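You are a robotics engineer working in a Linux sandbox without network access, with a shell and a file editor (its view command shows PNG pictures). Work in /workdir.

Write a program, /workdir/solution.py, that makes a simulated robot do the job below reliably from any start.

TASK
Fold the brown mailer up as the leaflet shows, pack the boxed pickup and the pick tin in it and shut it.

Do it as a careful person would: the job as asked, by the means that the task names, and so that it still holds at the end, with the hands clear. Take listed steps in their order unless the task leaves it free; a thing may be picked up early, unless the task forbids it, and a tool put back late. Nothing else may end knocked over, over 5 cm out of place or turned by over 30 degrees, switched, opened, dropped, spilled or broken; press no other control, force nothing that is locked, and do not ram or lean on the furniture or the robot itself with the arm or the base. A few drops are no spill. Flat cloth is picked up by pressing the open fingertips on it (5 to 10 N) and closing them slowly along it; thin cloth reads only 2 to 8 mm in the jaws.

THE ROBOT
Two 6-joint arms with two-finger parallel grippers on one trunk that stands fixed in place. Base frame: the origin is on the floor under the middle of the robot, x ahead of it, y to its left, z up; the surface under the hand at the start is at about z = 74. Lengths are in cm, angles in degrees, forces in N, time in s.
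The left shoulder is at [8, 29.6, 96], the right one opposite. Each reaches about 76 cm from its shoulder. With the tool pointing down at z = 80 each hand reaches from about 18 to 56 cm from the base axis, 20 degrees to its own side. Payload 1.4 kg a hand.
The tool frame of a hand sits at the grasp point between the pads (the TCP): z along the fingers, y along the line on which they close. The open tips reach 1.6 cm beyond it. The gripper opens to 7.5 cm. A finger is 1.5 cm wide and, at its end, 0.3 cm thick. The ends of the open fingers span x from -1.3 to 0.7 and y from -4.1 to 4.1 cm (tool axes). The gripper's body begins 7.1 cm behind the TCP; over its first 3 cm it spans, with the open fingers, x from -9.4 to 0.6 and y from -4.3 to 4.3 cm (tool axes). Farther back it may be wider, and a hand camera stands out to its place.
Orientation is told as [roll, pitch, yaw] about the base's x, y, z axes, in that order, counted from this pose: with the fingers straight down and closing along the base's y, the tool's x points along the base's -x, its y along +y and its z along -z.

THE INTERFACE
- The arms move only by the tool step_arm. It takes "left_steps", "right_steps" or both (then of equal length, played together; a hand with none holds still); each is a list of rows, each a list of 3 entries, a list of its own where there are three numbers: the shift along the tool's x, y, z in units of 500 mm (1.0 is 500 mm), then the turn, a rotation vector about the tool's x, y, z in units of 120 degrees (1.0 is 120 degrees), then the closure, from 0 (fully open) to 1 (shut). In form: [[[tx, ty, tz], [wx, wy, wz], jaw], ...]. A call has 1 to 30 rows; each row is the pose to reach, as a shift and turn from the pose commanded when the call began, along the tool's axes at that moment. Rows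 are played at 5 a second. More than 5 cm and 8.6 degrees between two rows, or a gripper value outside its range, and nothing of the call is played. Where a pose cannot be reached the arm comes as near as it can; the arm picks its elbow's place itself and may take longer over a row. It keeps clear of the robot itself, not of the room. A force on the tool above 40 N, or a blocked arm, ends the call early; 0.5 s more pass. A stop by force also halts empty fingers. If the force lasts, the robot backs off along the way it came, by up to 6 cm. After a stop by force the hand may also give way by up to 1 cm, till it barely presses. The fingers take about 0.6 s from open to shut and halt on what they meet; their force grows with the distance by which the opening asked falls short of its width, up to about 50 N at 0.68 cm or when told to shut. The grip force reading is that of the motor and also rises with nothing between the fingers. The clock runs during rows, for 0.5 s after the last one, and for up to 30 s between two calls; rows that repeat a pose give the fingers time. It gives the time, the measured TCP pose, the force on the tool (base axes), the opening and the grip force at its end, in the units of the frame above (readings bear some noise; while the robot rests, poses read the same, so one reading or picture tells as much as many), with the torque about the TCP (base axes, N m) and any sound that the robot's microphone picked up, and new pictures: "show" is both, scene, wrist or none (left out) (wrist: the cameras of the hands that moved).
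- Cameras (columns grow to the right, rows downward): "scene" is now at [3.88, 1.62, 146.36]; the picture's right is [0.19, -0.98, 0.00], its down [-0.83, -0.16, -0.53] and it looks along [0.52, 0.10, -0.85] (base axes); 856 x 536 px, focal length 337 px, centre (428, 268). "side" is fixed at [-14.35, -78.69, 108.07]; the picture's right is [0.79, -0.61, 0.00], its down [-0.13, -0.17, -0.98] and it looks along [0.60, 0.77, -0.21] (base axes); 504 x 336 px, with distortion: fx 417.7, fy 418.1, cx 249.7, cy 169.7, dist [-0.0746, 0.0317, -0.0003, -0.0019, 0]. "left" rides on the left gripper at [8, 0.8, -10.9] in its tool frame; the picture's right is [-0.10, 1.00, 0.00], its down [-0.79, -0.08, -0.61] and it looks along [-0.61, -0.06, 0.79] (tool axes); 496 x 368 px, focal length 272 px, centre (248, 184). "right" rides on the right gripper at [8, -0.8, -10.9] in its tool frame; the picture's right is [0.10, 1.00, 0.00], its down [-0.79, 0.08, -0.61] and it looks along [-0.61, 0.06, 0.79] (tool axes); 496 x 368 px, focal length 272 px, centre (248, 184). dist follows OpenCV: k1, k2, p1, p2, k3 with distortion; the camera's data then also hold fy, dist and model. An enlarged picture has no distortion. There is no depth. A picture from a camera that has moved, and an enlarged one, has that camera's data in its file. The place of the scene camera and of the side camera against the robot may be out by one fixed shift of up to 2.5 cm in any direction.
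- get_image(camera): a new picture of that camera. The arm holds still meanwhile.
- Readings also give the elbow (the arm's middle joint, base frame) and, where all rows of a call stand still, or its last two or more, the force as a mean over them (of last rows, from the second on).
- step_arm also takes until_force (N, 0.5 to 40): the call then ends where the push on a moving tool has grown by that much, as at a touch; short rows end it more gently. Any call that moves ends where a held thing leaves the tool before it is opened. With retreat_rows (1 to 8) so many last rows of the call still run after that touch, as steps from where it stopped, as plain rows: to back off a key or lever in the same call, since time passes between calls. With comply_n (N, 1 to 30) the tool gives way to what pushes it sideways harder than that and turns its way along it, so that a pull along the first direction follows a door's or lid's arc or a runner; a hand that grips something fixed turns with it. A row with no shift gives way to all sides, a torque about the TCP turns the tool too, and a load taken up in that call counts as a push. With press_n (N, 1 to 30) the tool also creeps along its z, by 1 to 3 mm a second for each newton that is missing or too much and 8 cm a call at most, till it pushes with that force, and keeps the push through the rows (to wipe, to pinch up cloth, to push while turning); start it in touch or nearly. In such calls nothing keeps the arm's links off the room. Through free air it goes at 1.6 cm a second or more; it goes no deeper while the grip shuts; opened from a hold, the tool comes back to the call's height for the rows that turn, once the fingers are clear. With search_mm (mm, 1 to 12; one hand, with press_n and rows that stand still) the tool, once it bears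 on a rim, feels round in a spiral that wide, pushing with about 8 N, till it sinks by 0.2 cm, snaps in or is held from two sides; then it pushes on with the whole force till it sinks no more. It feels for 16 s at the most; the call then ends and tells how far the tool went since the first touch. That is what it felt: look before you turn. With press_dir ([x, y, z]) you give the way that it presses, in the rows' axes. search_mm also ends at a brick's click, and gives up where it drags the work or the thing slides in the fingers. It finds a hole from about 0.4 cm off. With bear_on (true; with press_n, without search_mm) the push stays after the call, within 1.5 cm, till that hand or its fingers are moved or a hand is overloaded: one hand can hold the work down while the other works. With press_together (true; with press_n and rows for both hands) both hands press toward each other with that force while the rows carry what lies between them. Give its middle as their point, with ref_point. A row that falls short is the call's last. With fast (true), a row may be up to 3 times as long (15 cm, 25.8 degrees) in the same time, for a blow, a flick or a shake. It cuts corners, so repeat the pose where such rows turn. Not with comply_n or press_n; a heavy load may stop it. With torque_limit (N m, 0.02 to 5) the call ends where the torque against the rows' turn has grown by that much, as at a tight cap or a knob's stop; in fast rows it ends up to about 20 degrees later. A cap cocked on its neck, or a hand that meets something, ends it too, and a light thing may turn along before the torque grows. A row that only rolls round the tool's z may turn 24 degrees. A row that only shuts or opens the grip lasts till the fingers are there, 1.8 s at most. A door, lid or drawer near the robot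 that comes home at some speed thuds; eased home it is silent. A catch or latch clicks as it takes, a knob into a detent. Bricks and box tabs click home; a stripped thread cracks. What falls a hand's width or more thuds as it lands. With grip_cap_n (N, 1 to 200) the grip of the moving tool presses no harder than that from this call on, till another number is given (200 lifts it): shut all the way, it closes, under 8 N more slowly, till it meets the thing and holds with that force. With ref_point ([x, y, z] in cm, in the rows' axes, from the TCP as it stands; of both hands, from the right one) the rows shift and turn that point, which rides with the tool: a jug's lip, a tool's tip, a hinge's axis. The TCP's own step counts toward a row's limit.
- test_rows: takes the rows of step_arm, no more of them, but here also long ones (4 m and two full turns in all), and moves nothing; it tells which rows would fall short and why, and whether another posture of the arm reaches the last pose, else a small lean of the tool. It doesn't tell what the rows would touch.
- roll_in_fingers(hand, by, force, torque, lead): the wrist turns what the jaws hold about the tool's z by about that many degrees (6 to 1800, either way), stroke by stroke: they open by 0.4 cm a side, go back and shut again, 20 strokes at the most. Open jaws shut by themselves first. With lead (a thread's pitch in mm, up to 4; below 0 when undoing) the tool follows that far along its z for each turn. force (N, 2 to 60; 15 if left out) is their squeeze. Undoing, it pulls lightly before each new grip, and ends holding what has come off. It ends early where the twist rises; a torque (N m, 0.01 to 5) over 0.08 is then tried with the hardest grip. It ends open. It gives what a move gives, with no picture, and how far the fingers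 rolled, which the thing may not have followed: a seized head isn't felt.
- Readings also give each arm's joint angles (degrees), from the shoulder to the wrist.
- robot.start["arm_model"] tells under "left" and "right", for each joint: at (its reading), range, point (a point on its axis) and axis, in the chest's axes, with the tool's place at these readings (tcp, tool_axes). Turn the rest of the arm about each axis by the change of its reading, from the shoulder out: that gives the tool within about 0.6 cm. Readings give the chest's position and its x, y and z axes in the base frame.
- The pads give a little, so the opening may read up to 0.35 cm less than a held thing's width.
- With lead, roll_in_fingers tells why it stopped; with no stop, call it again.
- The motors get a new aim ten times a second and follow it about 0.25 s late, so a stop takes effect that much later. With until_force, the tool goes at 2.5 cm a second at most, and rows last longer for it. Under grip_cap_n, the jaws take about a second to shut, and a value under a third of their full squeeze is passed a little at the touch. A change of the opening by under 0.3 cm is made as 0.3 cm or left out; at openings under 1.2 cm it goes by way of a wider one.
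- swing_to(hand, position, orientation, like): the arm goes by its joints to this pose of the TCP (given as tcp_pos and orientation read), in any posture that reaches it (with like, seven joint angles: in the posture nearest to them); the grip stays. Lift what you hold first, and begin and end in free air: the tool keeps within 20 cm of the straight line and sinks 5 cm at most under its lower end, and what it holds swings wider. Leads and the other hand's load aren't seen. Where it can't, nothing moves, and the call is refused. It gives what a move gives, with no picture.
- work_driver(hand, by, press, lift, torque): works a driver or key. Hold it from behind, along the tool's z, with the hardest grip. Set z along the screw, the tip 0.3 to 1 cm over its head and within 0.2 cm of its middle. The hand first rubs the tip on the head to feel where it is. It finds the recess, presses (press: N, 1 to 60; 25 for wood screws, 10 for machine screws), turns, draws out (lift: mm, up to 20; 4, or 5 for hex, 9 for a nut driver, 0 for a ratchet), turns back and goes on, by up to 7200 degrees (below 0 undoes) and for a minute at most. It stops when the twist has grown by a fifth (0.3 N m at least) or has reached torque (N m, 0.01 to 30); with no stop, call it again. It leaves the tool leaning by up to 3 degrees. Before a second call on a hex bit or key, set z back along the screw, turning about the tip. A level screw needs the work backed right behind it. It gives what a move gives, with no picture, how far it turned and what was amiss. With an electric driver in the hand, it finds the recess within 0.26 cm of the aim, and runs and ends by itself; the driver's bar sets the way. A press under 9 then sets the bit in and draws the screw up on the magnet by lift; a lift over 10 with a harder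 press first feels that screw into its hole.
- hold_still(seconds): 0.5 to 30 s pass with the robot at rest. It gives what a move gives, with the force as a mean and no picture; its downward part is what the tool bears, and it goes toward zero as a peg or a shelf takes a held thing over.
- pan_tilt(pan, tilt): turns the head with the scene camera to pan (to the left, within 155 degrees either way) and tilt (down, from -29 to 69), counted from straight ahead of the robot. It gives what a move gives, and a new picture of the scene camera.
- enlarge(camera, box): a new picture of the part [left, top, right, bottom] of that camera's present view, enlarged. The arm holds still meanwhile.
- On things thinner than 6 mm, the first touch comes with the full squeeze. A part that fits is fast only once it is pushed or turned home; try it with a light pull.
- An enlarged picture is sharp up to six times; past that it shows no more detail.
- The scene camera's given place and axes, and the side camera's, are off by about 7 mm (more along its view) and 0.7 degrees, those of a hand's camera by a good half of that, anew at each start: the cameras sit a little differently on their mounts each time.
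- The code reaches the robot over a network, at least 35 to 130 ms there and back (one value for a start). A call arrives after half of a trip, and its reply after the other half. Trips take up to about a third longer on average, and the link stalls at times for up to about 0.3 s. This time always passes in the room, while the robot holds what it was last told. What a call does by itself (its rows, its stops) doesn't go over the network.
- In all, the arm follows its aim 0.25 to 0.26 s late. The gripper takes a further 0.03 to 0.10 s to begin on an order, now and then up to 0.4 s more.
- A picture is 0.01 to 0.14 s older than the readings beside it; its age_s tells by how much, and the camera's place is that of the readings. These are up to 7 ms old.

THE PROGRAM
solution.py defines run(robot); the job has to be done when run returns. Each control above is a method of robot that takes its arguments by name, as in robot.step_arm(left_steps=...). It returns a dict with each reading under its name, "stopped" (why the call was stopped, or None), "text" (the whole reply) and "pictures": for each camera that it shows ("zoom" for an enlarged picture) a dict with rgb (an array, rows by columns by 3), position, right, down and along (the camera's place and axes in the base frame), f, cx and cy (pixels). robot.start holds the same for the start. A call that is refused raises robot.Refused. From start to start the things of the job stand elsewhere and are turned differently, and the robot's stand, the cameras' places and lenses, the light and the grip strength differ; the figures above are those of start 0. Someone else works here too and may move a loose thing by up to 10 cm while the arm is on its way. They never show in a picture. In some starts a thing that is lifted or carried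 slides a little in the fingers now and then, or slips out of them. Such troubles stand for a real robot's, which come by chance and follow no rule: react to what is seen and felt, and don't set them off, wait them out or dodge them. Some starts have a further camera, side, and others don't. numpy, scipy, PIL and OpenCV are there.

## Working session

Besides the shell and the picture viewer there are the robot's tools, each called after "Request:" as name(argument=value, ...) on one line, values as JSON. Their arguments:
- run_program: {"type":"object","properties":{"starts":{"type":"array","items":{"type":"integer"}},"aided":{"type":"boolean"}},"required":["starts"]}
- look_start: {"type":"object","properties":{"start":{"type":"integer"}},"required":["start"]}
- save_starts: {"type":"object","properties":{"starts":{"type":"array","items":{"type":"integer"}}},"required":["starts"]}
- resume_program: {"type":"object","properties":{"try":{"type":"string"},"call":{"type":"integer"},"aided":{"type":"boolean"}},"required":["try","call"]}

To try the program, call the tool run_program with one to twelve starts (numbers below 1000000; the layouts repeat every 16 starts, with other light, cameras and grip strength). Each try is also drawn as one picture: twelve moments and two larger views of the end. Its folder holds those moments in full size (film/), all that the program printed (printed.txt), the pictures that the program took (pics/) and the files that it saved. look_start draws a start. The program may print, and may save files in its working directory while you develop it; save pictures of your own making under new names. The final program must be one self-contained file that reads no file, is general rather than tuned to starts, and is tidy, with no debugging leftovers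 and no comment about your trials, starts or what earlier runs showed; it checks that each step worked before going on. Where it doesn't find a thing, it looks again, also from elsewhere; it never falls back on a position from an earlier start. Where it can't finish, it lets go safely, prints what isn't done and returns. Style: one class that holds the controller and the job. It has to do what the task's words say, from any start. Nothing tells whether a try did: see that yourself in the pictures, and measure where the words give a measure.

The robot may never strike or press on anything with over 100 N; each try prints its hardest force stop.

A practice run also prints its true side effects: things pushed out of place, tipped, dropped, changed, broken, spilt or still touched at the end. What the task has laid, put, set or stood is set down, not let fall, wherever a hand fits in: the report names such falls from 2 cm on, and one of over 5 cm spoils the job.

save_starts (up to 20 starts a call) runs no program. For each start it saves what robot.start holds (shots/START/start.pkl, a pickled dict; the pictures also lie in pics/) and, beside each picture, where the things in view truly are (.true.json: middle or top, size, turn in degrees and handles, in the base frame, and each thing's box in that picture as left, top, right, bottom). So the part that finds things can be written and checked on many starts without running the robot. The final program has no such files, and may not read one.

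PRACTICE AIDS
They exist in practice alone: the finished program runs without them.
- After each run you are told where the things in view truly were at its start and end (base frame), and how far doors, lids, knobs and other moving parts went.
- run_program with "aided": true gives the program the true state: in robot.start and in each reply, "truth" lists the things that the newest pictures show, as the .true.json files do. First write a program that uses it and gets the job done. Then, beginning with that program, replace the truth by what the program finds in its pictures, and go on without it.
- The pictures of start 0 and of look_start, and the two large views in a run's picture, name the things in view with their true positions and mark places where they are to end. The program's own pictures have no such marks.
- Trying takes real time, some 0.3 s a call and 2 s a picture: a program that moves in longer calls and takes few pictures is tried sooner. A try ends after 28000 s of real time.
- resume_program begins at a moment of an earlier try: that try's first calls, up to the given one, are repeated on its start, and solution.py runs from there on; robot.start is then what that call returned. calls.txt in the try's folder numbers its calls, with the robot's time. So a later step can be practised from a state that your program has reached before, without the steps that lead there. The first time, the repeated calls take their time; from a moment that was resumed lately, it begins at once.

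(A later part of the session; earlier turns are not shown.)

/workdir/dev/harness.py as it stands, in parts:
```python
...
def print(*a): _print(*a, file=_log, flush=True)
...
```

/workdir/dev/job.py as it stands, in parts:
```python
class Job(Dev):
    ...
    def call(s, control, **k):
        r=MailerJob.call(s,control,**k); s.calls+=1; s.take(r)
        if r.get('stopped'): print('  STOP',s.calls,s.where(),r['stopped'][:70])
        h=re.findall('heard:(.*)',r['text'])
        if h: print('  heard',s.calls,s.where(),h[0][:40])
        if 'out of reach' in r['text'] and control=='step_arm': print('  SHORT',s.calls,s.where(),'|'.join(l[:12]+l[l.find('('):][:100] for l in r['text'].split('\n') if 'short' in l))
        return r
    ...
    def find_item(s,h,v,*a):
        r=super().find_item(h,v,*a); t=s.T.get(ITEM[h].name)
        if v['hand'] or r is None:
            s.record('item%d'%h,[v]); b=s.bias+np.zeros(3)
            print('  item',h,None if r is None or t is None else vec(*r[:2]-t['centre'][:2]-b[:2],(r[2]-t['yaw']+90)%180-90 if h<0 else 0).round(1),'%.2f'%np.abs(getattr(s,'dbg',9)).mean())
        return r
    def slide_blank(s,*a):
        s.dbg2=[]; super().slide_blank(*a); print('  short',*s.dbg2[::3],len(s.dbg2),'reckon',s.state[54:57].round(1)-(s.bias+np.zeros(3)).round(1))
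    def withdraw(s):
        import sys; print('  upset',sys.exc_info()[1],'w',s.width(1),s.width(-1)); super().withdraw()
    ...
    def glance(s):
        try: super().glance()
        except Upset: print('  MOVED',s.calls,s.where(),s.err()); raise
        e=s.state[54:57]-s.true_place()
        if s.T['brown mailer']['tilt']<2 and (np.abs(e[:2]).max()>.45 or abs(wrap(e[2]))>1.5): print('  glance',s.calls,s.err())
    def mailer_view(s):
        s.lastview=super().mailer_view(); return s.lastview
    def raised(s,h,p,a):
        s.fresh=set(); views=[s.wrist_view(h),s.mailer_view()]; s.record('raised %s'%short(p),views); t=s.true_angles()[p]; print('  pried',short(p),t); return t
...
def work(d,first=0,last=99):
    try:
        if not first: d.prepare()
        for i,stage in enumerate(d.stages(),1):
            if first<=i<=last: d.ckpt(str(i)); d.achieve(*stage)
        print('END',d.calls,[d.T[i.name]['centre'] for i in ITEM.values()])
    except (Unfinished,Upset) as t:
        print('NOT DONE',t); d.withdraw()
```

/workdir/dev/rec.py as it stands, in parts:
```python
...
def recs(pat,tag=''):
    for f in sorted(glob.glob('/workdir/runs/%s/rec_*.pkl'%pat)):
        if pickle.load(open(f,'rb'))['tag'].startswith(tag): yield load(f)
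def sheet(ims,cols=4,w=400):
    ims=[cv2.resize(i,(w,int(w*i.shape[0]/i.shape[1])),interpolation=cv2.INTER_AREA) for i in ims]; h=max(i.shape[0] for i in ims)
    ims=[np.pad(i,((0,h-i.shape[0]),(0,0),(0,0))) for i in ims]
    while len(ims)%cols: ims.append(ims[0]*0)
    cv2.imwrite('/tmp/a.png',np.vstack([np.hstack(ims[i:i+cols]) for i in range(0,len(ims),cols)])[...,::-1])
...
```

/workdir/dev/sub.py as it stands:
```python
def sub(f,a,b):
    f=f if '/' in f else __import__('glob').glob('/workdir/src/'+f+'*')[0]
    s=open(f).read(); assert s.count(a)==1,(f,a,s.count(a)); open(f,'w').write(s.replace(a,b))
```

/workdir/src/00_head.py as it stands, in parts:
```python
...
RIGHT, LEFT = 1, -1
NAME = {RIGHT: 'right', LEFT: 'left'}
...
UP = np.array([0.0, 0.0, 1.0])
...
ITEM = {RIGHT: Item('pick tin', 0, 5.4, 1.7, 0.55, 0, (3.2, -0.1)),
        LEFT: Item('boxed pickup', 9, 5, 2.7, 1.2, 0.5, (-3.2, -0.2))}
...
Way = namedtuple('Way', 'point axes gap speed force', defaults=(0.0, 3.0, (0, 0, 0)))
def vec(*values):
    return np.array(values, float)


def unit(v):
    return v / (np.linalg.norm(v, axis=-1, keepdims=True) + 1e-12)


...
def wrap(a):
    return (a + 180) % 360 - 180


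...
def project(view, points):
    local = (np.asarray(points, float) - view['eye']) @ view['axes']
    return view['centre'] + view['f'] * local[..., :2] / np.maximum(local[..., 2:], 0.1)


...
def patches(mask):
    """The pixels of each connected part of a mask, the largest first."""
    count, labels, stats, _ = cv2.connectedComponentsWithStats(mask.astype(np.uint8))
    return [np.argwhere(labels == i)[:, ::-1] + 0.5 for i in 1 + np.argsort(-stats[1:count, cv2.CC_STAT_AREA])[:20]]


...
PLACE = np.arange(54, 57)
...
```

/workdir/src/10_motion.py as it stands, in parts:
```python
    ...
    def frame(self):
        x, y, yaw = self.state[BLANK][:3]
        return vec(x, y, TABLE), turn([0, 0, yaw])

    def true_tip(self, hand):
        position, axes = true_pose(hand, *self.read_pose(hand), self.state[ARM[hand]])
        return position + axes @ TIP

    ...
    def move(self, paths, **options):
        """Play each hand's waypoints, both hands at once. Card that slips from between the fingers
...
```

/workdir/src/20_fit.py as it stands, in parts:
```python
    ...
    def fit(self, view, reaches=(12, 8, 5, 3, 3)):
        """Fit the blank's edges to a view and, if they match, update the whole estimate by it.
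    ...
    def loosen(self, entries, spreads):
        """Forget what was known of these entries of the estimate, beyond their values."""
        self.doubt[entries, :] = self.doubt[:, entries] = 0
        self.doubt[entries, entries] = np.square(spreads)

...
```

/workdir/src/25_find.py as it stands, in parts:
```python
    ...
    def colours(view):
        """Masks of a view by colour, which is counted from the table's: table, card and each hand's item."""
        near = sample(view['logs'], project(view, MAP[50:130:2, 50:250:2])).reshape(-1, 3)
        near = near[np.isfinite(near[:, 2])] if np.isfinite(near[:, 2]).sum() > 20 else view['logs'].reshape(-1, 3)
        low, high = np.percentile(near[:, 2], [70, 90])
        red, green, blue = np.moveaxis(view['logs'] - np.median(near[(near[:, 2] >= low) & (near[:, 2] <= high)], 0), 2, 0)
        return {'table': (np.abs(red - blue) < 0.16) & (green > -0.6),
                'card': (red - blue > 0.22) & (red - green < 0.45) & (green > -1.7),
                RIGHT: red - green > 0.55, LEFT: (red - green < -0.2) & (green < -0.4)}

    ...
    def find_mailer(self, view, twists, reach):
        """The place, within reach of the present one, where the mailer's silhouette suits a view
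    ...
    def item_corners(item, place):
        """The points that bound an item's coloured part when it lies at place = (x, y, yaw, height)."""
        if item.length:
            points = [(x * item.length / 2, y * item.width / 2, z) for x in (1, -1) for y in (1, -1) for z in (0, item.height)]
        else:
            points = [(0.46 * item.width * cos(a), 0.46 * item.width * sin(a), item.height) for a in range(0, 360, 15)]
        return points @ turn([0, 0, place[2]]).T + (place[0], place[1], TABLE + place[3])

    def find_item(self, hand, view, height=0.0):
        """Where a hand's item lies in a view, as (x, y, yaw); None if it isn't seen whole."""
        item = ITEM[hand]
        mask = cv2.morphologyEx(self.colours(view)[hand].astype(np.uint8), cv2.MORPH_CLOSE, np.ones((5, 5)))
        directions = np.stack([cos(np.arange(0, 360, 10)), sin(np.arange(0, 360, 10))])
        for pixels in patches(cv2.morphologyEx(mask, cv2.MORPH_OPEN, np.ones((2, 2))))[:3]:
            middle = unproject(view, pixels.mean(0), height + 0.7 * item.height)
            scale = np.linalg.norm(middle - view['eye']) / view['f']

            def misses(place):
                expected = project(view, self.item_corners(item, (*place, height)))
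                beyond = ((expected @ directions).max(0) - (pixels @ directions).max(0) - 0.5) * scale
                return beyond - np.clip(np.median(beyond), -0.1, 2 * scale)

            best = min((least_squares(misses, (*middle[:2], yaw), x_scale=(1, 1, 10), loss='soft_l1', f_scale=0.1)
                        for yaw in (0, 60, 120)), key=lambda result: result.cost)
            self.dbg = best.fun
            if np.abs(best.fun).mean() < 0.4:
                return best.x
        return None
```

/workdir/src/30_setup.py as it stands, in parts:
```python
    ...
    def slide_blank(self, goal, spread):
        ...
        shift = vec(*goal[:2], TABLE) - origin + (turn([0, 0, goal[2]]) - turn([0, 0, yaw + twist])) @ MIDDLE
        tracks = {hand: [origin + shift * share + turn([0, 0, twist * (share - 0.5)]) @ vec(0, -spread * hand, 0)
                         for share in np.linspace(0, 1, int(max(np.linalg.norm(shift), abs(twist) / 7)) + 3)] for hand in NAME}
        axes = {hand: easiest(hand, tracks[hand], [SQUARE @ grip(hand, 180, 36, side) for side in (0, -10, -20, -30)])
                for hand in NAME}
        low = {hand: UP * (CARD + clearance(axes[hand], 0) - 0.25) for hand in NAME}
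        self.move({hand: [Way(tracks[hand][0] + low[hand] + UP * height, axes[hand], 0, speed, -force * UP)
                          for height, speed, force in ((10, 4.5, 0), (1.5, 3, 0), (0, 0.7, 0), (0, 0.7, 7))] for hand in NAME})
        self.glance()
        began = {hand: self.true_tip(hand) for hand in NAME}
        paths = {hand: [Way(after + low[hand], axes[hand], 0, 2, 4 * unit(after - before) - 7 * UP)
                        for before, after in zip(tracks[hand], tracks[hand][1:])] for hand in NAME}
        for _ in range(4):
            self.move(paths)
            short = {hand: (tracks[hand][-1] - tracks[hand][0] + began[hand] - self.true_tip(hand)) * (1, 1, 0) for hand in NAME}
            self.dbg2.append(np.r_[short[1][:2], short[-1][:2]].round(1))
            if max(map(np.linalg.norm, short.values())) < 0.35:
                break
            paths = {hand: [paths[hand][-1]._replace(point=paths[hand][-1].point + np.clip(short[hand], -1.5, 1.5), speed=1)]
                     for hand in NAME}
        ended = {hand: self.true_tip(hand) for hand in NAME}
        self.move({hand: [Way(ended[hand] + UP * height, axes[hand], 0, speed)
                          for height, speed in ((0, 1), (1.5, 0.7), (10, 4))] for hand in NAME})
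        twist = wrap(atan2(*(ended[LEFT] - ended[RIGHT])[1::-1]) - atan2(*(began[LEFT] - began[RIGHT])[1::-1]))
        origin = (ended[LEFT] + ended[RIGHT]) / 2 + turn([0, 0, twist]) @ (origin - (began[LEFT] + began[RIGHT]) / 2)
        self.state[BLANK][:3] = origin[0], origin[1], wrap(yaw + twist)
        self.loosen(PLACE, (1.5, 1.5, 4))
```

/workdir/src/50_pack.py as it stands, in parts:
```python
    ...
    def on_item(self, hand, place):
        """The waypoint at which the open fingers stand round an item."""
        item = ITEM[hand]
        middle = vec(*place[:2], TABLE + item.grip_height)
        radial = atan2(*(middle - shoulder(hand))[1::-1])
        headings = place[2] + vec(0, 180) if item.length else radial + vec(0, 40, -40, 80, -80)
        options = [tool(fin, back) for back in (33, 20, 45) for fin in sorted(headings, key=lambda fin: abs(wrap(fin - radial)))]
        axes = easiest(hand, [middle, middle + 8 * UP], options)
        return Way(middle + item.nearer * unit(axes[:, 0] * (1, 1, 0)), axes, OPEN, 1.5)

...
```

Request:
run_program(starts=[13,5], aided=true)

```text
start 13: the program crashed; ended at 123 s after 110 calls; force stops 0; side effects: none; picture: runs/066_start13/film.png
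truly, at the start (base frame, cm): brown mailer middle [35.2, -3.3, 74.1], turned -79.0 degrees; boxed pickup middle [46.8, 24.4, 75.3], turned -12.0 degrees; brown mailer inside top [35.6, -3.2, 74.3], turned -79.0 degrees; pick tin middle [36.5, -35.6, 74.8], turned 139.0 degrees; brown mailer left outer wall middle [32.9, 9.3, 74.1], turned to -0.0 degrees (shut 90.0, open 0.0); brown mailer left wall top middle [32.2, 13.0, 74.1], turned to 0.0 degrees (shut 90.0, open 0.0); brown mailer left front ear middle [24.3, 6.4, 74.1], turned to -0.0 degrees (shut 90.0, open 0.0); brown mailer left inner wall middle [31.5, 16.6, 74.1], turned to 0.0 degrees (shut 90.0, open 0.0); brown mailer left back ear middle [41.9, 9.6, 74.1], turned to 0.0 degrees (shut 90.0, open 0.0); brown mailer front wall middle [26.3, -5.0, 74.1], turned to 0.0 degrees (shut 90.0, open 0.0); brown mailer back wall middle [44.2, -1.6, 74.1], turned to -0.0 degrees (shut 90.0, open 0.0); brown mailer right wall top middle [38.3, -19.6, 74.1], turned to 0.0 degrees (shut 90.0, open 0.0); brown mailer right inner wall middle [38.9, -23.3, 74.1], turned to 0.0 degrees (shut 90.0, open 0.0); brown mailer right front ear middle [28.5, -16.3, 74.1], turned to -0.0 degrees (shut 90.0, open 0.0); brown mailer right outer wall middle [37.6, -15.9, 74.1], turned to -0.0 degrees (shut 90.0, open 0.0); brown mailer left lid wing middle [51.0, 10.6, 74.1], turned to 0.0 degrees (shut 90.0, open 0.0)
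truly, at the end (base frame, cm): brown mailer middle [32.5, -0.5, 74.2], turned -86.0 degrees; boxed pickup middle [41.2, 42.4, 75.3], turned 20.0 degrees; brown mailer inside top [32.9, -0.5, 74.3], turned -86.0 degrees; pick tin middle [41.3, -40.1, 74.8], turned 129.0 degrees; brown mailer left inner wall middle [31.0, 19.7, 74.2], turned to -0.0 degrees (shut 90.0, open 0.0); brown mailer right inner wall middle [33.9, -20.8, 74.2], turned to -0.0 degrees (shut 90.0, open 0.0); brown mailer left wall top middle [31.3, 16.0, 74.2], turned to -0.0 degrees (shut 90.0, open 0.0); brown mailer right wall top middle [33.7, -17.1, 74.2], turned to -0.0 degrees (shut 90.0, open 0.0); brown mailer left outer wall middle [31.5, 12.2, 74.2], turned to 0.0 degrees (shut 90.0, open 0.0); brown mailer right outer wall middle [33.4, -13.3, 74.2], turned to 0.0 degrees (shut 90.0, open 0.0); brown mailer right front ear middle [24.4, -12.6, 74.2], turned to 0.0 degrees (shut 90.0, open 0.0); brown mailer left front ear middle [22.7, 10.3, 74.2], turned to 0.0 degrees (shut 90.0, open 0.0); brown mailer left back ear middle [40.6, 11.6, 74.2], turned to 0.0 degrees (shut 90.0, open 0.0); brown mailer right back ear middle [42.2, -11.3, 74.2], turned to 0.0 degrees (shut 90.0, open 0.0); brown mailer left lid wing middle [49.7, 11.5, 74.2], turned to 0.0 degrees (shut 90.0, open 0.0); brown mailer front wall middle [23.4, -1.2, 74.2], turned to 0.0 degrees (shut 90.0, open 0.0)
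truly, parts that move: brown mailer left outer wall turns from 90 (shut) to 0 (open) degrees: -0 at the start, -0 to -0 on the way, 0 at the end; brown mailer left wall top turns from 90 (shut) to 0 (open) degrees: 0 at the start, 0 to 0 on the way, -0 at the end; brown mailer left front ear turns from 90 (shut) to 0 (open) degrees: -0 at the start, -0 to -0 on the way, 0 at the end; brown mailer left inner wall turns from 90 (shut) to 0 (open) degrees: 0 at the start, 0 to 0 on the way, -0 at the end; brown mailer left back ear turns from 90 (shut) to 0 (open) degrees: 0 at the start, 0 to 0 on the way, 0 at the end; brown mailer front wall turns from 90 (shut) to 0 (open) degrees: 0 at the start, 0 to 0 on the way, 0 at the end; brown mailer back wall turns from 90 (shut) to 0 (open) degrees: -0 at the start, -0 to -0 on the way, -0 at the end; brown mailer right wall top turns from 90 (shut) to 0 (open) degrees: 0 at the start, 0 to 0 on the way, -0 at the end
Traceback (most recent call last):
  File "solution.py", line 1440, in run
    try: _run(robot)
         ~~~~^^^^^^^
  File "solution.py", line 1436, in run
    def run(robot): work(Job(robot))
                    ~~~~^^^^^^^^^^^^
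  File "solution.py", line 1432, in work
    if first<=i<=last: d.ckpt(str(i)); d.achieve(*stage)
                       ~~~~~~^^^^^^^^
  File "solution.py", line 1427, in ckpt
    pickle.dump({k:v for k,v in s.__dict__.items() if k not in('robot','lastview')},open('ck_%s.pkl'%tag,'wb')); print('CALL',s.calls,file=open('ck_%s.txt'%tag,'w'))
                                                                                                                 ~~~~~^^^^^^^^^^^^^^^^^^^^^^^^^^^^^^^^^^^^^^^^^^^^^^^
TypeError: print() got an unexpected keyword argument 'file'

start 5: the program crashed; ended at 128 s after 108 calls; force stops 0; side effects: none; picture: runs/066_start5/film.png
truly, at the start (base frame, cm): brown mailer middle [45.9, -4.2, 74.1], turned -112.0 degrees; boxed pickup middle [37.8, 30.5, 75.3], turned 118.0 degrees; brown mailer inside top [46.3, -4.3, 74.3], turned -112.0 degrees; pick tin middle [44.9, -31.8, 74.8], turned 54.0 degrees; brown mailer left front ear middle [41.8, 9.8, 74.1], turned to -0.0 degrees (shut 90.0, open 0.0); brown mailer front wall middle [37.5, -0.8, 74.1], turned to 0.0 degrees (shut 90.0, open 0.0); brown mailer left outer wall middle [50.6, 7.7, 74.1], turned to -0.0 degrees (shut 90.0, open 0.0); brown mailer left wall top middle [52.0, 11.2, 74.1], turned to 0.0 degrees (shut 90.0, open 0.0); brown mailer left inner wall middle [53.4, 14.7, 74.1], turned to 0.0 degrees (shut 90.0, open 0.0); brown mailer right front ear middle [33.3, -11.5, 74.1], turned to -0.0 degrees (shut 90.0, open 0.0); brown mailer right inner wall middle [38.4, -23.0, 74.1], turned to 0.0 degrees (shut 90.0, open 0.0); brown mailer left back ear middle [58.5, 3.2, 74.1], turned to 0.0 degrees (shut 90.0, open 0.0); brown mailer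 right wall top middle [39.7, -19.6, 74.1], turned to 0.0 degrees (shut 90.0, open 0.0); brown mailer right outer wall middle [41.1, -16.1, 74.1], turned to -0.0 degrees (shut 90.0, open 0.0); brown mailer back wall middle [54.4, -7.6, 74.1], turned to -0.0 degrees (shut 90.0, open 0.0); brown mailer right back ear middle [49.9, -18.2, 74.1], turned to 0.0 degrees (shut 90.0, open 0.0)
truly, at the end (base frame, cm): brown mailer middle [37.8, -0.5, 74.1], turned -91.0 degrees; boxed pickup middle [41.0, 41.8, 75.3], turned -161.0 degrees; brown mailer inside top [38.2, -0.5, 74.3], turned -91.0 degrees; pick tin middle [40.4, -40.6, 74.8], turned 36.0 degrees; brown mailer right inner wall middle [37.3, -20.8, 74.2], turned to 0.0 degrees (shut 90.0, open 0.0); brown mailer left inner wall middle [38.3, 19.8, 74.2], turned to 0.0 degrees (shut 90.0, open 0.0); brown mailer right wall top middle [37.4, -17.1, 74.2], turned to 0.0 degrees (shut 90.0, open 0.0); brown mailer left wall top middle [38.2, 16.1, 74.2], turned to -0.0 degrees (shut 90.0, open 0.0); brown mailer right outer wall middle [37.5, -13.3, 74.2], turned to 0.0 degrees (shut 90.0, open 0.0); brown mailer left outer wall middle [38.1, 12.3, 74.2], turned to 0.0 degrees (shut 90.0, open 0.0); brown mailer left front ear middle [29.1, 11.2, 74.2], turned to 0.0 degrees (shut 90.0, open 0.0); brown mailer right front ear middle [28.5, -11.8, 74.2], turned to 0.0 degrees (shut 90.0, open 0.0); brown mailer right back ear middle [46.5, -12.2, 74.2], turned to 0.0 degrees (shut 90.0, open 0.0); brown mailer left back ear middle [47.0, 10.8, 74.2], turned to 0.0 degrees (shut 90.0, open 0.0); brown mailer right lid wing middle [55.5, -11.7, 74.2], turned to 0.0 degrees (shut 90.0, open 0.0); brown mailer left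 lid wing middle [56.1, 9.8, 74.2], turned to 0.0 degrees (shut 90.0, open 0.0)
truly, parts that move: brown mailer left front ear turns from 90 (shut) to 0 (open) degrees: -0 at the start, -0 to -0 on the way, 0 at the end; brown mailer front wall turns from 90 (shut) to 0 (open) degrees: 0 at the start, 0 to 0.1 on the way, 0.1 at the end; brown mailer left outer wall turns from 90 (shut) to 0 (open) degrees: -0 at the start, -0 to -0 on the way, 0 at the end; brown mailer left wall top turns from 90 (shut) to 0 (open) degrees: 0 at the start, 0 to 0 on the way, -0 at the end; brown mailer left inner wall turns from 90 (shut) to 0 (open) degrees: 0 at the start, 0 to 0 on the way, 0 at the end; brown mailer right front ear turns from 90 (shut) to 0 (open) degrees: -0 at the start, -0 to -0 on the way, 0 at the end; brown mailer right inner wall turns from 90 (shut) to 0 (open) degrees: 0 at the start, 0 to 0 on the way, 0 at the end; brown mailer left back ear turns from 90 (shut) to 0 (open) degrees: 0 at the start, 0 to 0 on the way, 0 at the end
Traceback (most recent call last):
  File "solution.py", line 1440, in run
    try: _run(robot)
         ~~~~^^^^^^^
  File "solution.py", line 1436, in run
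    def run(robot): work(Job(robot))
                    ~~~~^^^^^^^^^^^^
  File "solution.py", line 1432, in work
    if first<=i<=last: d.ckpt(str(i)); d.achieve(*stage)
                       ~~~~~~^^^^^^^^
  File "solution.py", line 1427, in ckpt
    pickle.dump({k:v for k,v in s.__dict__.items() if k not in('robot','lastview')},open('ck_%s.pkl'%tag,'wb')); print('CALL',s.calls,file=open('ck_%s.txt'%tag,'w'))
                                                                                                                 ~~~~~^^^^^^^^^^^^^^^^^^^^^^^^^^^^^^^^^^^^^^^^^^^^^^^
TypeError: print() got an unexpected keyword argument 'file'
```

```bash
cd /workdir; dev/l 2
```

```text
== runs/066_start13
cal 25 bias [ 0.7  0.2 -0.6]
plan 1 [32.5  0. ] [38.  0.]
  item 1 [-0.1  0.1  0. ] 0.02
  set 1 w 5.25 [ 42. -40.]
set_asideR 40 t43 (35.2 -3.3 -79) err -0.0 -0.0 -0.0 fit 0.9 0.6 0.7 | 
  item -1 [ 0.3 -0.3  0.4] 0.05
  set -1 w 4.99 [42.  42.5]
set_asideL 57 t66 (35.2 -3.3 -79) err -0.0 -0.0 -0.0 fit 0.9 0.6 0.7 | 
  short [-1.4  0.2 -0.4  0.2] [ 0.8 -0.2  0.2 -0. ] 4 reckon [ 31.3  -0.1 -91.4]
slide_blank 70 t84 (32.8 -0.7 -85) err -0.0 0.0 0.9 fit 0.9 0.6 0.7 | 
  short [-1.2  0.4 -0.1  0.1] 3 reckon [ 31.8   0.  -89.5]
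slide_blank 80 t96 (32.5 -0.5 -86) err -0.0 0.0 0.5 fit 0.9 0.6 0.7 | 
cal 102 bias [ 0.6  0.3 -0.1]
set_asideL 110 t123 (32.5 -0.5 -86) err -0.0 0.0 -0.0 fit 0.9 0.6 0.7 | 
Traceback (most recent call last):
  File "solution.py", line 1440, in run
    try: _run(robot)
         ~~~~^^^^^^^
  File "solution.py", line 1436, in run
    def run(robot): work(Job(robot))
                    ~~~~^^^^^^^^^^^^
  File "solution.py", line 1432, in work
    if first<=i<=last: d.ckpt(str(i)); d.achieve(*stage)
                       ~~~~~~^^^^^^^^
  File "solution.py", line 1427, in ckpt
    pickle.dump({k:v for k,v in s.__dict__.items() if k not in('robot','lastview')},open('ck_%s.pkl'%tag,'wb')); print('CALL',s.calls,file=open('ck_%s.txt'%tag,'w'))
                                                                                                                 ~~~~~^^^^^^^^^^^^^^^^^^^^^^^^^^^^^^^^^^^^^^^^^^^^^^^
TypeError: print() got an unexpected keyword argument 'file'
== runs/066_start5
cal 25 bias [1.  0.7 0.6]
plan -1 [38.  0.] [38.  0.]
  item 1 [0.5 0.2 0. ] 0.02
  set 1 w 5.26 [ 42. -40.]
set_asideR 40 t44 (45.9 -4.2 -112) err 0.0 0.0 0.0 fit 0.9 0.8 0.7 | 
  item -1 [ 0.  -1.4 -0.3] 0.32
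  set -1 w 4.97 [42.  42.5]
set_asideL 57 t69 (45.9 -4.2 -112) err 0.0 0.0 0.0 fit 0.9 0.8 0.7 | 
  short [-1.1 -0.  -0.8  0. ] 3 reckon [ 36.7  -0.5 -90.5]
slide_blank 69 t88 (39.0 -1.0 -94) err 0.1 -0.2 -0.6 fit 0.8 0.7 0.6 | 
  short [-0.7  0.2 -1.1  0.2] 2 reckon [ 37.1  -0.6 -90.3]
slide_blank 78 t99 (37.8 -0.5 -91) err 0.0 -0.2 -0.5 fit 0.8 0.7 0.6 | 
cal 100 bias [1.  0.5 0.1]
set_asideL 108 t127 (37.8 -0.5 -91) err -0.0 0.0 0.0 fit 0.8 0.6 0.6 | 
Traceback (most recent call last):
  File "solution.py", line 1440, in run
    try: _run(robot)
         ~~~~^^^^^^^
  File "solution.py", line 1436, in run
    def run(robot): work(Job(robot))
                    ~~~~^^^^^^^^^^^^
  File "solution.py", line 1432, in work
    if first<=i<=last: d.ckpt(str(i)); d.achieve(*stage)
                       ~~~~~~^^^^^^^^
  File "solution.py", line 1427, in ckpt
    pickle.dump({k:v for k,v in s.__dict__.items() if k not in('robot','lastview')},open('ck_%s.pkl'%tag,'wb')); print('CALL',s.calls,file=open('ck_%s.txt'%tag,'w'))
                                                                                                                 ~~~~~^^^^^^^^^^^^^^^^^^^^^^^^^^^^^^^^^^^^^^^^^^^^^^^
TypeError: print() got an unexpected keyword argument 'file'
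```

```bash
cd /workdir; python3 - <<'E'
exec(open('dev/rec.py').read())
ims=[]
for d,r in recs('066*','item-1'):
    v=r['views'][0]; im=v['rgb'].copy(); p=d.find_item(-1,v); print(p,d.dbg, v['eye'],v['axes'][:,2], r['T']['boxed pickup'].get('size'))
    for q in project(v,d.item_corners(ITEM[-1],(*p,0))): cv2.circle(im,q.astype(int),2,(0,255,0))
    m=d.colours(v)[-1]; im2=im.copy(); im2[m]=(255,0,255); ims+=[im,im2]
sheet(ims,4,380)
E
```

```text
[ 47.8  24.4 -11.6] [-0.  -0.   0.   0.1  0.1  0.1  0.1  0.1  0.   0.   0.1  0.1  0.1  0.1  0.1  0.1  0.  -0.  -0.   0.   0.   0.   0.1  0.  -0.  -0.1 -0.1  0.   0.   0.1  0.1  0.1  0.1
  0.   0.  -0.1] [29.5 28.5 89. ] [ 0.9 -0.3 -0.3] [9.0, 5.0, 2.7]
[ 38.8  29.7 117.7] [-0.2 -0.1 -0.   0.1  0.2  0.3  0.4  0.4  0.4  0.4  0.5  0.5  0.5  0.5  0.4  0.3  0.2  0.  -0.1  0.1  0.1  0.  -0.  -0.1 -0.1 -0.2 -0.2  0.3  1.1  1.   0.9  0.7  0.5
  0.3  0.  -0.2] [31.  46.2 89.2] [ 0.4 -0.9 -0.3] [9.0, 5.0, 2.7]
```

View /tmp/a.png

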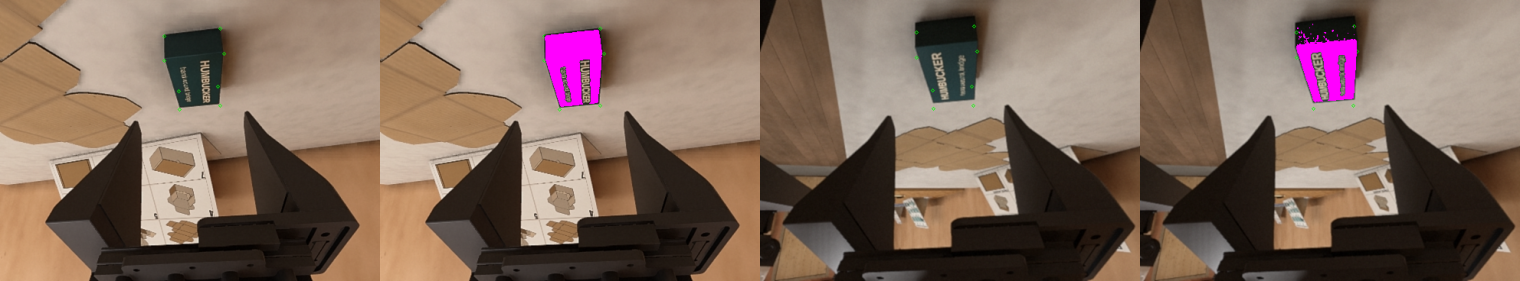

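```bash
cd /workdir; python3 - <<'E'
exec(open('dev/sub.py').read())
sub('25','''                RIGHT: red - green > 0.55, LEFT: (red - green < -0.2) & (green < -0.4)}''','''                'black': (green < -1.6) & (red - green < 0.05),
                RIGHT: red - green > 0.55, LEFT: (red - green < -0.2) & (green < -0.4)}''')
sub('25','''        item = ITEM[hand]
        mask = cv2.morphologyEx(self.colours(view)[hand].astype(np.uint8), cv2.MORPH_CLOSE, np.ones((5, 5)))
''','''        item, colours = ITEM[hand], self.colours(view)
        mask = cv2.morphologyEx((colours[hand] | colours['black'] & (hand == LEFT)).astype(np.uint8), cv2.MORPH_CLOSE, np.ones((5, 5)))
''')
sub('25','''        for pixels in patches(cv2.morphologyEx(mask, cv2.MORPH_OPEN, np.ones((2, 2))))[:3]:
''','''        for pixels in [part for part in patches(mask) if colours[hand][tuple(part.astype(int).T[::-1])].mean() > 0.3][:3]:
''')
s=open('src/30_setup.py').read()
a=s.index("        self.glance()\n        began")
s=s[:a]+'''        self.glance()
        self.move({hand: [Way(after + low[hand], axes[hand], 0, 2, 4 * unit(after - before) - 7 * UP)
                          for before, after in zip(tracks[hand], tracks[hand][1:])] for hand in NAME})
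        self.state[PLACE] = stop = np.r_[(origin + shift)[:2], yaw + twist]
        ends = {hand: Way(track[-1] + low[hand], axes[hand], 0, 1, 4 * unit(track[-1] - track[-2]) - 7 * UP) for hand, track in tracks.items()}
        for _ in range(3):
            self.follow_mailer()
            miss = stop - self.state[PLACE]
            self.dbg2.append(miss.round(1))
            if np.abs(miss[:2]).max() < 0.6 and abs(wrap(miss[2])) < 1.5 or abs(twist) == 50:
                break
            for hand, end in ends.items():
                more = vec(*miss[:2], 0) + np.cross(UP * np.radians(wrap(miss[2])), end.point - self.frame()[0])
                ends[hand] = end._replace(point=end.point + np.clip(more, -1.5, 1.5))
            self.move({hand: [end] for hand, end in ends.items()})
        self.move({hand: [Way(self.true_tip(hand) + UP * height, axes[hand], 0, speed)
                          for height, speed in ((0, 1), (1.5, 0.7), (10, 4))] for hand in NAME})
'''
open('src/30_setup.py','w').write(s)
sub('27','''    def raised(''','''    def follow_mailer(self):
        """Find the mailer's place anew; returns the view that showed it."""
        view = self.mailer_view()
        self.state[PLACE], _ = self.find_mailer(view, range(-30, 31, 3), 14)
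        self.loosen(PLACE, (0.7, 0.7, 2))
        self.fit(view)
        return view

    def raised(''')
sub('/workdir/dev/job.py',"print('CALL',s.calls,file=","_print('CALL',s.calls,file=")
sub('/workdir/dev/job.py',"print('  short',*s.dbg2[::3],len(s.dbg2),'reckon',s.state[54:57].round(1)-(s.bias+np.zeros(3)).round(1))","print('  miss',*s.dbg2)")
sub('/workdir/dev/job.py',"        print('NOT DONE',t); d.withdraw()\n","        print('NOT DONE',t); d.withdraw()\n    d.call('pan_tilt',pan=150,tilt=0)\n")
E
python3 - <<'E'
exec(open('dev/rec.py').read())
for d,r in recs('066*','item'):
    h=int(r['tag'][4:]); print(d.find_item(h,r['views'][0]),np.abs(d.dbg).mean().round(2),r['T'][ITEM[h].name]['centre'])
for d,r in recs('066*','survey'): print([(d.find_item(h,r['views'][0]),np.abs(d.dbg).mean().round(2)) for h in NAME])
E
dev/mk full
```

```text
[ 37.  -35.3  59.3] 0.02 [36.5, -35.6, 74.8]
[ 47.6  24.4 -12. ] 0.06 [46.8, 24.4, 75.3]
[ 46.3 -31.    2.2] 0.02 [44.9, -31.8, 74.8]
[ 38.4  30.7 117.9] 0.07 [37.8, 30.5, 75.3]
[(array([ 36.6, -34.2,   9.2]), np.float64(0.02)), (array([ 47.1,  25.2, 167.5]), np.float64(0.07))]
[(array([ 47.7, -29.6, 120.7]), np.float64(0.02)), (array([ 39.7,  31.9, 118.3]), np.float64(0.07))]
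```

Request:
run_program(starts=[13,5], aided=true)

```text
start 13: the program ran to its end; ended at 231 s after 146 calls; force stops 0; side effects: none; picture: runs/067_start13/film.png
truly, at the start (base frame, cm): brown mailer middle [35.2, -3.3, 74.1], turned -79.0 degrees; boxed pickup middle [46.8, 24.4, 75.3], turned -12.0 degrees; brown mailer inside top [35.6, -3.2, 74.3], turned -79.0 degrees; pick tin middle [36.5, -35.6, 74.8], turned 139.0 degrees; brown mailer left outer wall middle [32.9, 9.3, 74.1], turned to -0.0 degrees (shut 90.0, open 0.0); brown mailer left wall top middle [32.2, 13.0, 74.1], turned to 0.0 degrees (shut 90.0, open 0.0); brown mailer left front ear middle [24.3, 6.4, 74.1], turned to -0.0 degrees (shut 90.0, open 0.0); brown mailer left inner wall middle [31.5, 16.6, 74.1], turned to 0.0 degrees (shut 90.0, open 0.0); brown mailer left back ear middle [41.9, 9.6, 74.1], turned to 0.0 degrees (shut 90.0, open 0.0); brown mailer front wall middle [26.3, -5.0, 74.1], turned to 0.0 degrees (shut 90.0, open 0.0); brown mailer back wall middle [44.2, -1.6, 74.1], turned to -0.0 degrees (shut 90.0, open 0.0); brown mailer right wall top middle [38.3, -19.6, 74.1], turned to 0.0 degrees (shut 90.0, open 0.0); brown mailer right inner wall middle [38.9, -23.3, 74.1], turned to 0.0 degrees (shut 90.0, open 0.0); brown mailer right front ear middle [28.5, -16.3, 74.1], turned to -0.0 degrees (shut 90.0, open 0.0); brown mailer right outer wall middle [37.6, -15.9, 74.1], turned to -0.0 degrees (shut 90.0, open 0.0); brown mailer left lid wing middle [51.0, 10.6, 74.1], turned to 0.0 degrees (shut 90.0, open 0.0)
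truly, at the end (base frame, cm): brown mailer middle [39.1, -5.3, 77.8], turned -109.0 degrees; boxed pickup middle [41.4, 42.6, 75.3], turned 20.0 degrees; brown mailer inside top [39.5, -5.4, 77.7], turned -109.0 degrees; pick tin middle [41.4, -40.2, 74.8], turned 129.0 degrees; brown mailer right front ear middle [29.6, -14.2, 84.3], turned to 0.1 degrees (shut 90.0, open 0.0); brown mailer right inner wall middle [32.5, -24.5, 77.8], turned to 0.0 degrees (shut 90.0, open 0.0); brown mailer right wall top middle [33.7, -21.0, 77.8], turned to 0.0 degrees (shut 90.0, open 0.0); brown mailer right outer wall middle [34.9, -17.4, 77.8], turned to -0.0 degrees (shut 90.0, open 0.0); brown mailer left front ear middle [37.1, 7.5, 84.3], turned to 0.8 degrees (shut 90.0, open 0.0); brown mailer front wall middle [33.3, -3.3, 84.4], turned to 18.6 degrees (shut 90.0, open 0.0); brown mailer right back ear middle [42.6, -18.7, 74.2], turned to -0.2 degrees (shut 90.0, open 0.0); brown mailer left inner wall middle [45.8, 13.9, 78.0], turned to 0.3 degrees (shut 90.0, open 0.0); brown mailer left wall top middle [44.5, 10.3, 77.9], turned to -0.3 degrees (shut 90.0, open 0.0); brown mailer right lid wing middle [51.4, -20.8, 75.1], turned to 13.3 degrees (shut 90.0, open 0.0); brown mailer left outer wall middle [43.3, 6.8, 77.9], turned to 1.0 degrees (shut 90.0, open 0.0); brown mailer back wall middle [46.5, -7.8, 74.2], turned to 39.6 degrees (shut 90.0, open 0.0)
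truly, parts that move: brown mailer left outer wall turns from 90 (shut) to 0 (open) degrees: -0 at the start, -0 to 3.3 on the way, 1 at the end; brown mailer left wall top turns from 90 (shut) to 0 (open) degrees: 0 at the start, -0.4 to 0 on the way, -0.3 at the end; brown mailer left front ear turns from 90 (shut) to 0 (open) degrees: -0 at the start, -0 to 0.8 on the way, 0.8 at the end; brown mailer left inner wall turns from 90 (shut) to 0 (open) degrees: 0 at the start, 0 to 0.5 on the way, 0.3 at the end; brown mailer left back ear turns from 90 (shut) to 0 (open) degrees: 0 at the start, -7 to 0.1 on the way, -0 at the end; brown mailer front wall turns from 90 (shut) to 0 (open) degrees: 0 at the start, 0 to 45.7 on the way, 18.6 at the end; brown mailer back wall turns from 90 (shut) to 0 (open) degrees: -0 at the start, -0.1 to 93.6 on the way, 39.6 at the end; brown mailer right wall top turns from 90 (shut) to 0 (open) degrees: 0 at the start, 0 to 0 on the way, 0 at the end

start 5: the program ran to its end; ended at 237 s after 146 calls; force stops 0; side effects: none; picture: runs/067_start5/film.png
truly, at the start (base frame, cm): brown mailer middle [45.9, -4.2, 74.1], turned -112.0 degrees; boxed pickup middle [37.8, 30.5, 75.3], turned 118.0 degrees; brown mailer inside top [46.3, -4.3, 74.3], turned -112.0 degrees; pick tin middle [44.9, -31.8, 74.8], turned 54.0 degrees; brown mailer left front ear middle [41.8, 9.8, 74.1], turned to -0.0 degrees (shut 90.0, open 0.0); brown mailer front wall middle [37.5, -0.8, 74.1], turned to 0.0 degrees (shut 90.0, open 0.0); brown mailer left outer wall middle [50.6, 7.7, 74.1], turned to -0.0 degrees (shut 90.0, open 0.0); brown mailer left wall top middle [52.0, 11.2, 74.1], turned to 0.0 degrees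 (shut 90.0, open 0.0); brown mailer left inner wall middle [53.4, 14.7, 74.1], turned to 0.0 degrees (shut 90.0, open 0.0); brown mailer right front ear middle [33.3, -11.5, 74.1], turned to -0.0 degrees (shut 90.0, open 0.0); brown mailer right inner wall middle [38.4, -23.0, 74.1], turned to 0.0 degrees (shut 90.0, open 0.0); brown mailer left back ear middle [58.5, 3.2, 74.1], turned to 0.0 degrees (shut 90.0, open 0.0); brown mailer right wall top middle [39.7, -19.6, 74.1], turned to 0.0 degrees (shut 90.0, open 0.0); brown mailer right outer wall middle [41.1, -16.1, 74.1], turned to -0.0 degrees (shut 90.0, open 0.0); brown mailer back wall middle [54.4, -7.6, 74.1], turned to -0.0 degrees (shut 90.0, open 0.0); brown mailer right back ear middle [49.9, -18.2, 74.1], turned to 0.0 degrees (shut 90.0, open 0.0)
truly, at the end (base frame, cm): brown mailer middle [43.3, 4.8, 77.9], turned -61.0 degrees; boxed pickup middle [42.0, 42.2, 75.3], turned -160.0 degrees; brown mailer inside top [43.6, 5.0, 77.7], turned -61.0 degrees; pick tin middle [40.5, -40.7, 74.8], turned 36.0 degrees; brown mailer left front ear middle [32.4, 11.9, 84.4], turned to 0.1 degrees (shut 90.0, open 0.0); brown mailer left inner wall middle [33.3, 22.5, 77.9], turned to 0.0 degrees (shut 90.0, open 0.0); brown mailer left wall top middle [35.1, 19.3, 77.9], turned to -0.0 degrees (shut 90.0, open 0.0); brown mailer left outer wall middle [37.0, 16.0, 77.9], turned to -0.0 degrees (shut 90.0, open 0.0); brown mailer right front ear middle [43.7, -8.1, 84.4], turned to 0.9 degrees (shut 90.0, open 0.0); brown mailer left back ear middle [44.2, 18.6, 74.2], turned to -0.2 degrees (shut 90.0, open 0.0); brown mailer front wall middle [38.0, 1.9, 84.5], turned to 18.1 degrees (shut 90.0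, open 0.0); brown mailer left lid wing middle [52.5, 22.3, 74.9], turned to 12.9 degrees (shut 90.0, open 0.0); brown mailer right inner wall middle [53.3, -12.8, 78.0], turned to 0.3 degrees (shut 90.0, open 0.0); brown mailer right wall top middle [51.5, -9.6, 78.0], turned to -0.3 degrees (shut 90.0, open 0.0); brown mailer back wall middle [50.0, 8.6, 74.2], turned to 40.4 degrees (shut 90.0, open 0.0); brown mailer right outer wall middle [49.6, -6.3, 77.9], turned to 1.0 degrees (shut 90.0, open 0.0)
truly, parts that move: brown mailer left front ear turns from 90 (shut) to 0 (open) degrees: -0 at the start, -0 to 0.1 on the way, 0.1 at the end; brown mailer front wall turns from 90 (shut) to 0 (open) degrees: 0 at the start, 0 to 44.7 on the way, 18.1 at the end; brown mailer left outer wall turns from 90 (shut) to 0 (open) degrees: -0 at the start, -0 to 2.6 on the way, -0 at the end; brown mailer left wall top turns from 90 (shut) to 0 (open) degrees: 0 at the start, 0 to 0 on the way, -0 at the end; brown mailer left inner wall turns from 90 (shut) to 0 (open) degrees: 0 at the start, 0 to 0 on the way, 0 at the end; brown mailer right front ear turns from 90 (shut) to 0 (open) degrees: -0 at the start, -0 to 0.9 on the way, 0.9 at the end; brown mailer right inner wall turns from 90 (shut) to 0 (open) degrees: 0 at the start, 0 to 0.5 on the way, 0.3 at the end; brown mailer left back ear turns from 90 (shut) to 0 (open) degrees: 0 at the start, -7.2 to 0 on the way, -0.2 at the end
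```

```bash
cd /workdir; dev/l 2
```

```text
== runs/067_start13
cal 25 bias [ 0.7  0.2 -0.6]
plan 1 [32.5  0. ] [38.  0.]
  item 1 [-0.2  0.   0. ] 0.02
  set 1 w 5.25 [ 42. -40.]
set_asideR 40 t43 (35.2 -3.3 -79) err -0.0 -0.0 -0.0 fit 0.9 0.6 0.7 | 
  item -1 [ 0.2 -0.3 -0.1] 0.06
  set -1 w 4.99 [42.  42.5]
set_asideL 57 t66 (35.2 -3.3 -79) err -0.0 -0.0 -0.0 fit 0.9 0.6 0.7 | 
  miss [-1.7  0.8 -7.9] [-1.1 -0.  -6.1] [-0.8 -0.2 -5. ]
slide_blank 73 t86 (32.1 0.1 -87) err 0.2 0.0 0.8 fit 0.9 0.6 0.7 | 
cal 95 bias [0.9 0.2 0.3]
set_asideL 103 t113 (32.1 0.1 -87) err -0.0 -0.0 -0.0 fit 0.9 0.6 0.7 | 
  pried Rw 9.9
raise_backR 135 t209 (31.4 0.9 -86) err 0.0 -0.1 -0.7 fit 0.4 0.4 0.3 | front?=19 back?=53 lid?=5 Rw=13
  MOVED 137 glance:1414 err -7.3 5.9 23.3
  upset the mailer has moved w 7.46 0.0
raise_backR 143 t224 (39.1 -5.3 -109) err -7.7 9.6 -31.7 fit 0.0 0.0 0.0 | back=40
NOT DONE the back wall is not up
  upset the back wall is not up w 7.46 7.49
== runs/067_start5
cal 25 bias [1.  0.7 0.6]
plan -1 [38.  0.] [38.  0.]
  item 1 [0.3 0.1 0. ] 0.02
  set 1 w 5.26 [ 42. -40.]
set_asideR 40 t44 (45.9 -4.2 -112) err 0.0 0.0 0.0 fit 0.9 0.8 0.6 | 
  item -1 [-0.4 -0.5 -0.4] 0.07
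  set -1 w 5.0 [42.  42.5]
set_asideL 57 t69 (45.9 -4.2 -112) err 0.0 0.0 0.0 fit 0.9 0.8 0.6 | 
  miss [-3.3  0.7  5.2] [-2.2  0.4  3.4] [-0.7  0.1  1.7]
slide_blank 73 t89 (36.8 -0.5 -91) err 0.1 -0.1 0.2 fit 0.8 0.6 0.6 | 
cal 95 bias [1.1 0.5 0.8]
set_asideL 103 t117 (36.8 -0.5 -91) err -0.0 0.0 0.0 fit 0.8 0.6 0.6 | 
  pried Lw 10.8
raise_backL 135 t214 (36.3 -1.3 -90) err -0.0 0.1 -0.7 fit 0.3 0.3 0.3 | front?=18 back?=52 lid?=3 Lw=13
  MOVED 137 glance:1414 err -6.5 -5.7 -30.7
  upset the mailer has moved w 0.0 7.49
raise_backL 143 t229 (43.3 4.8 -61) err -12.5 3.0 -29.7 fit 0.0 0.0 0.0 | back=40
NOT DONE the back wall is not up
  upset the back wall is not up w 7.49 7.49
```

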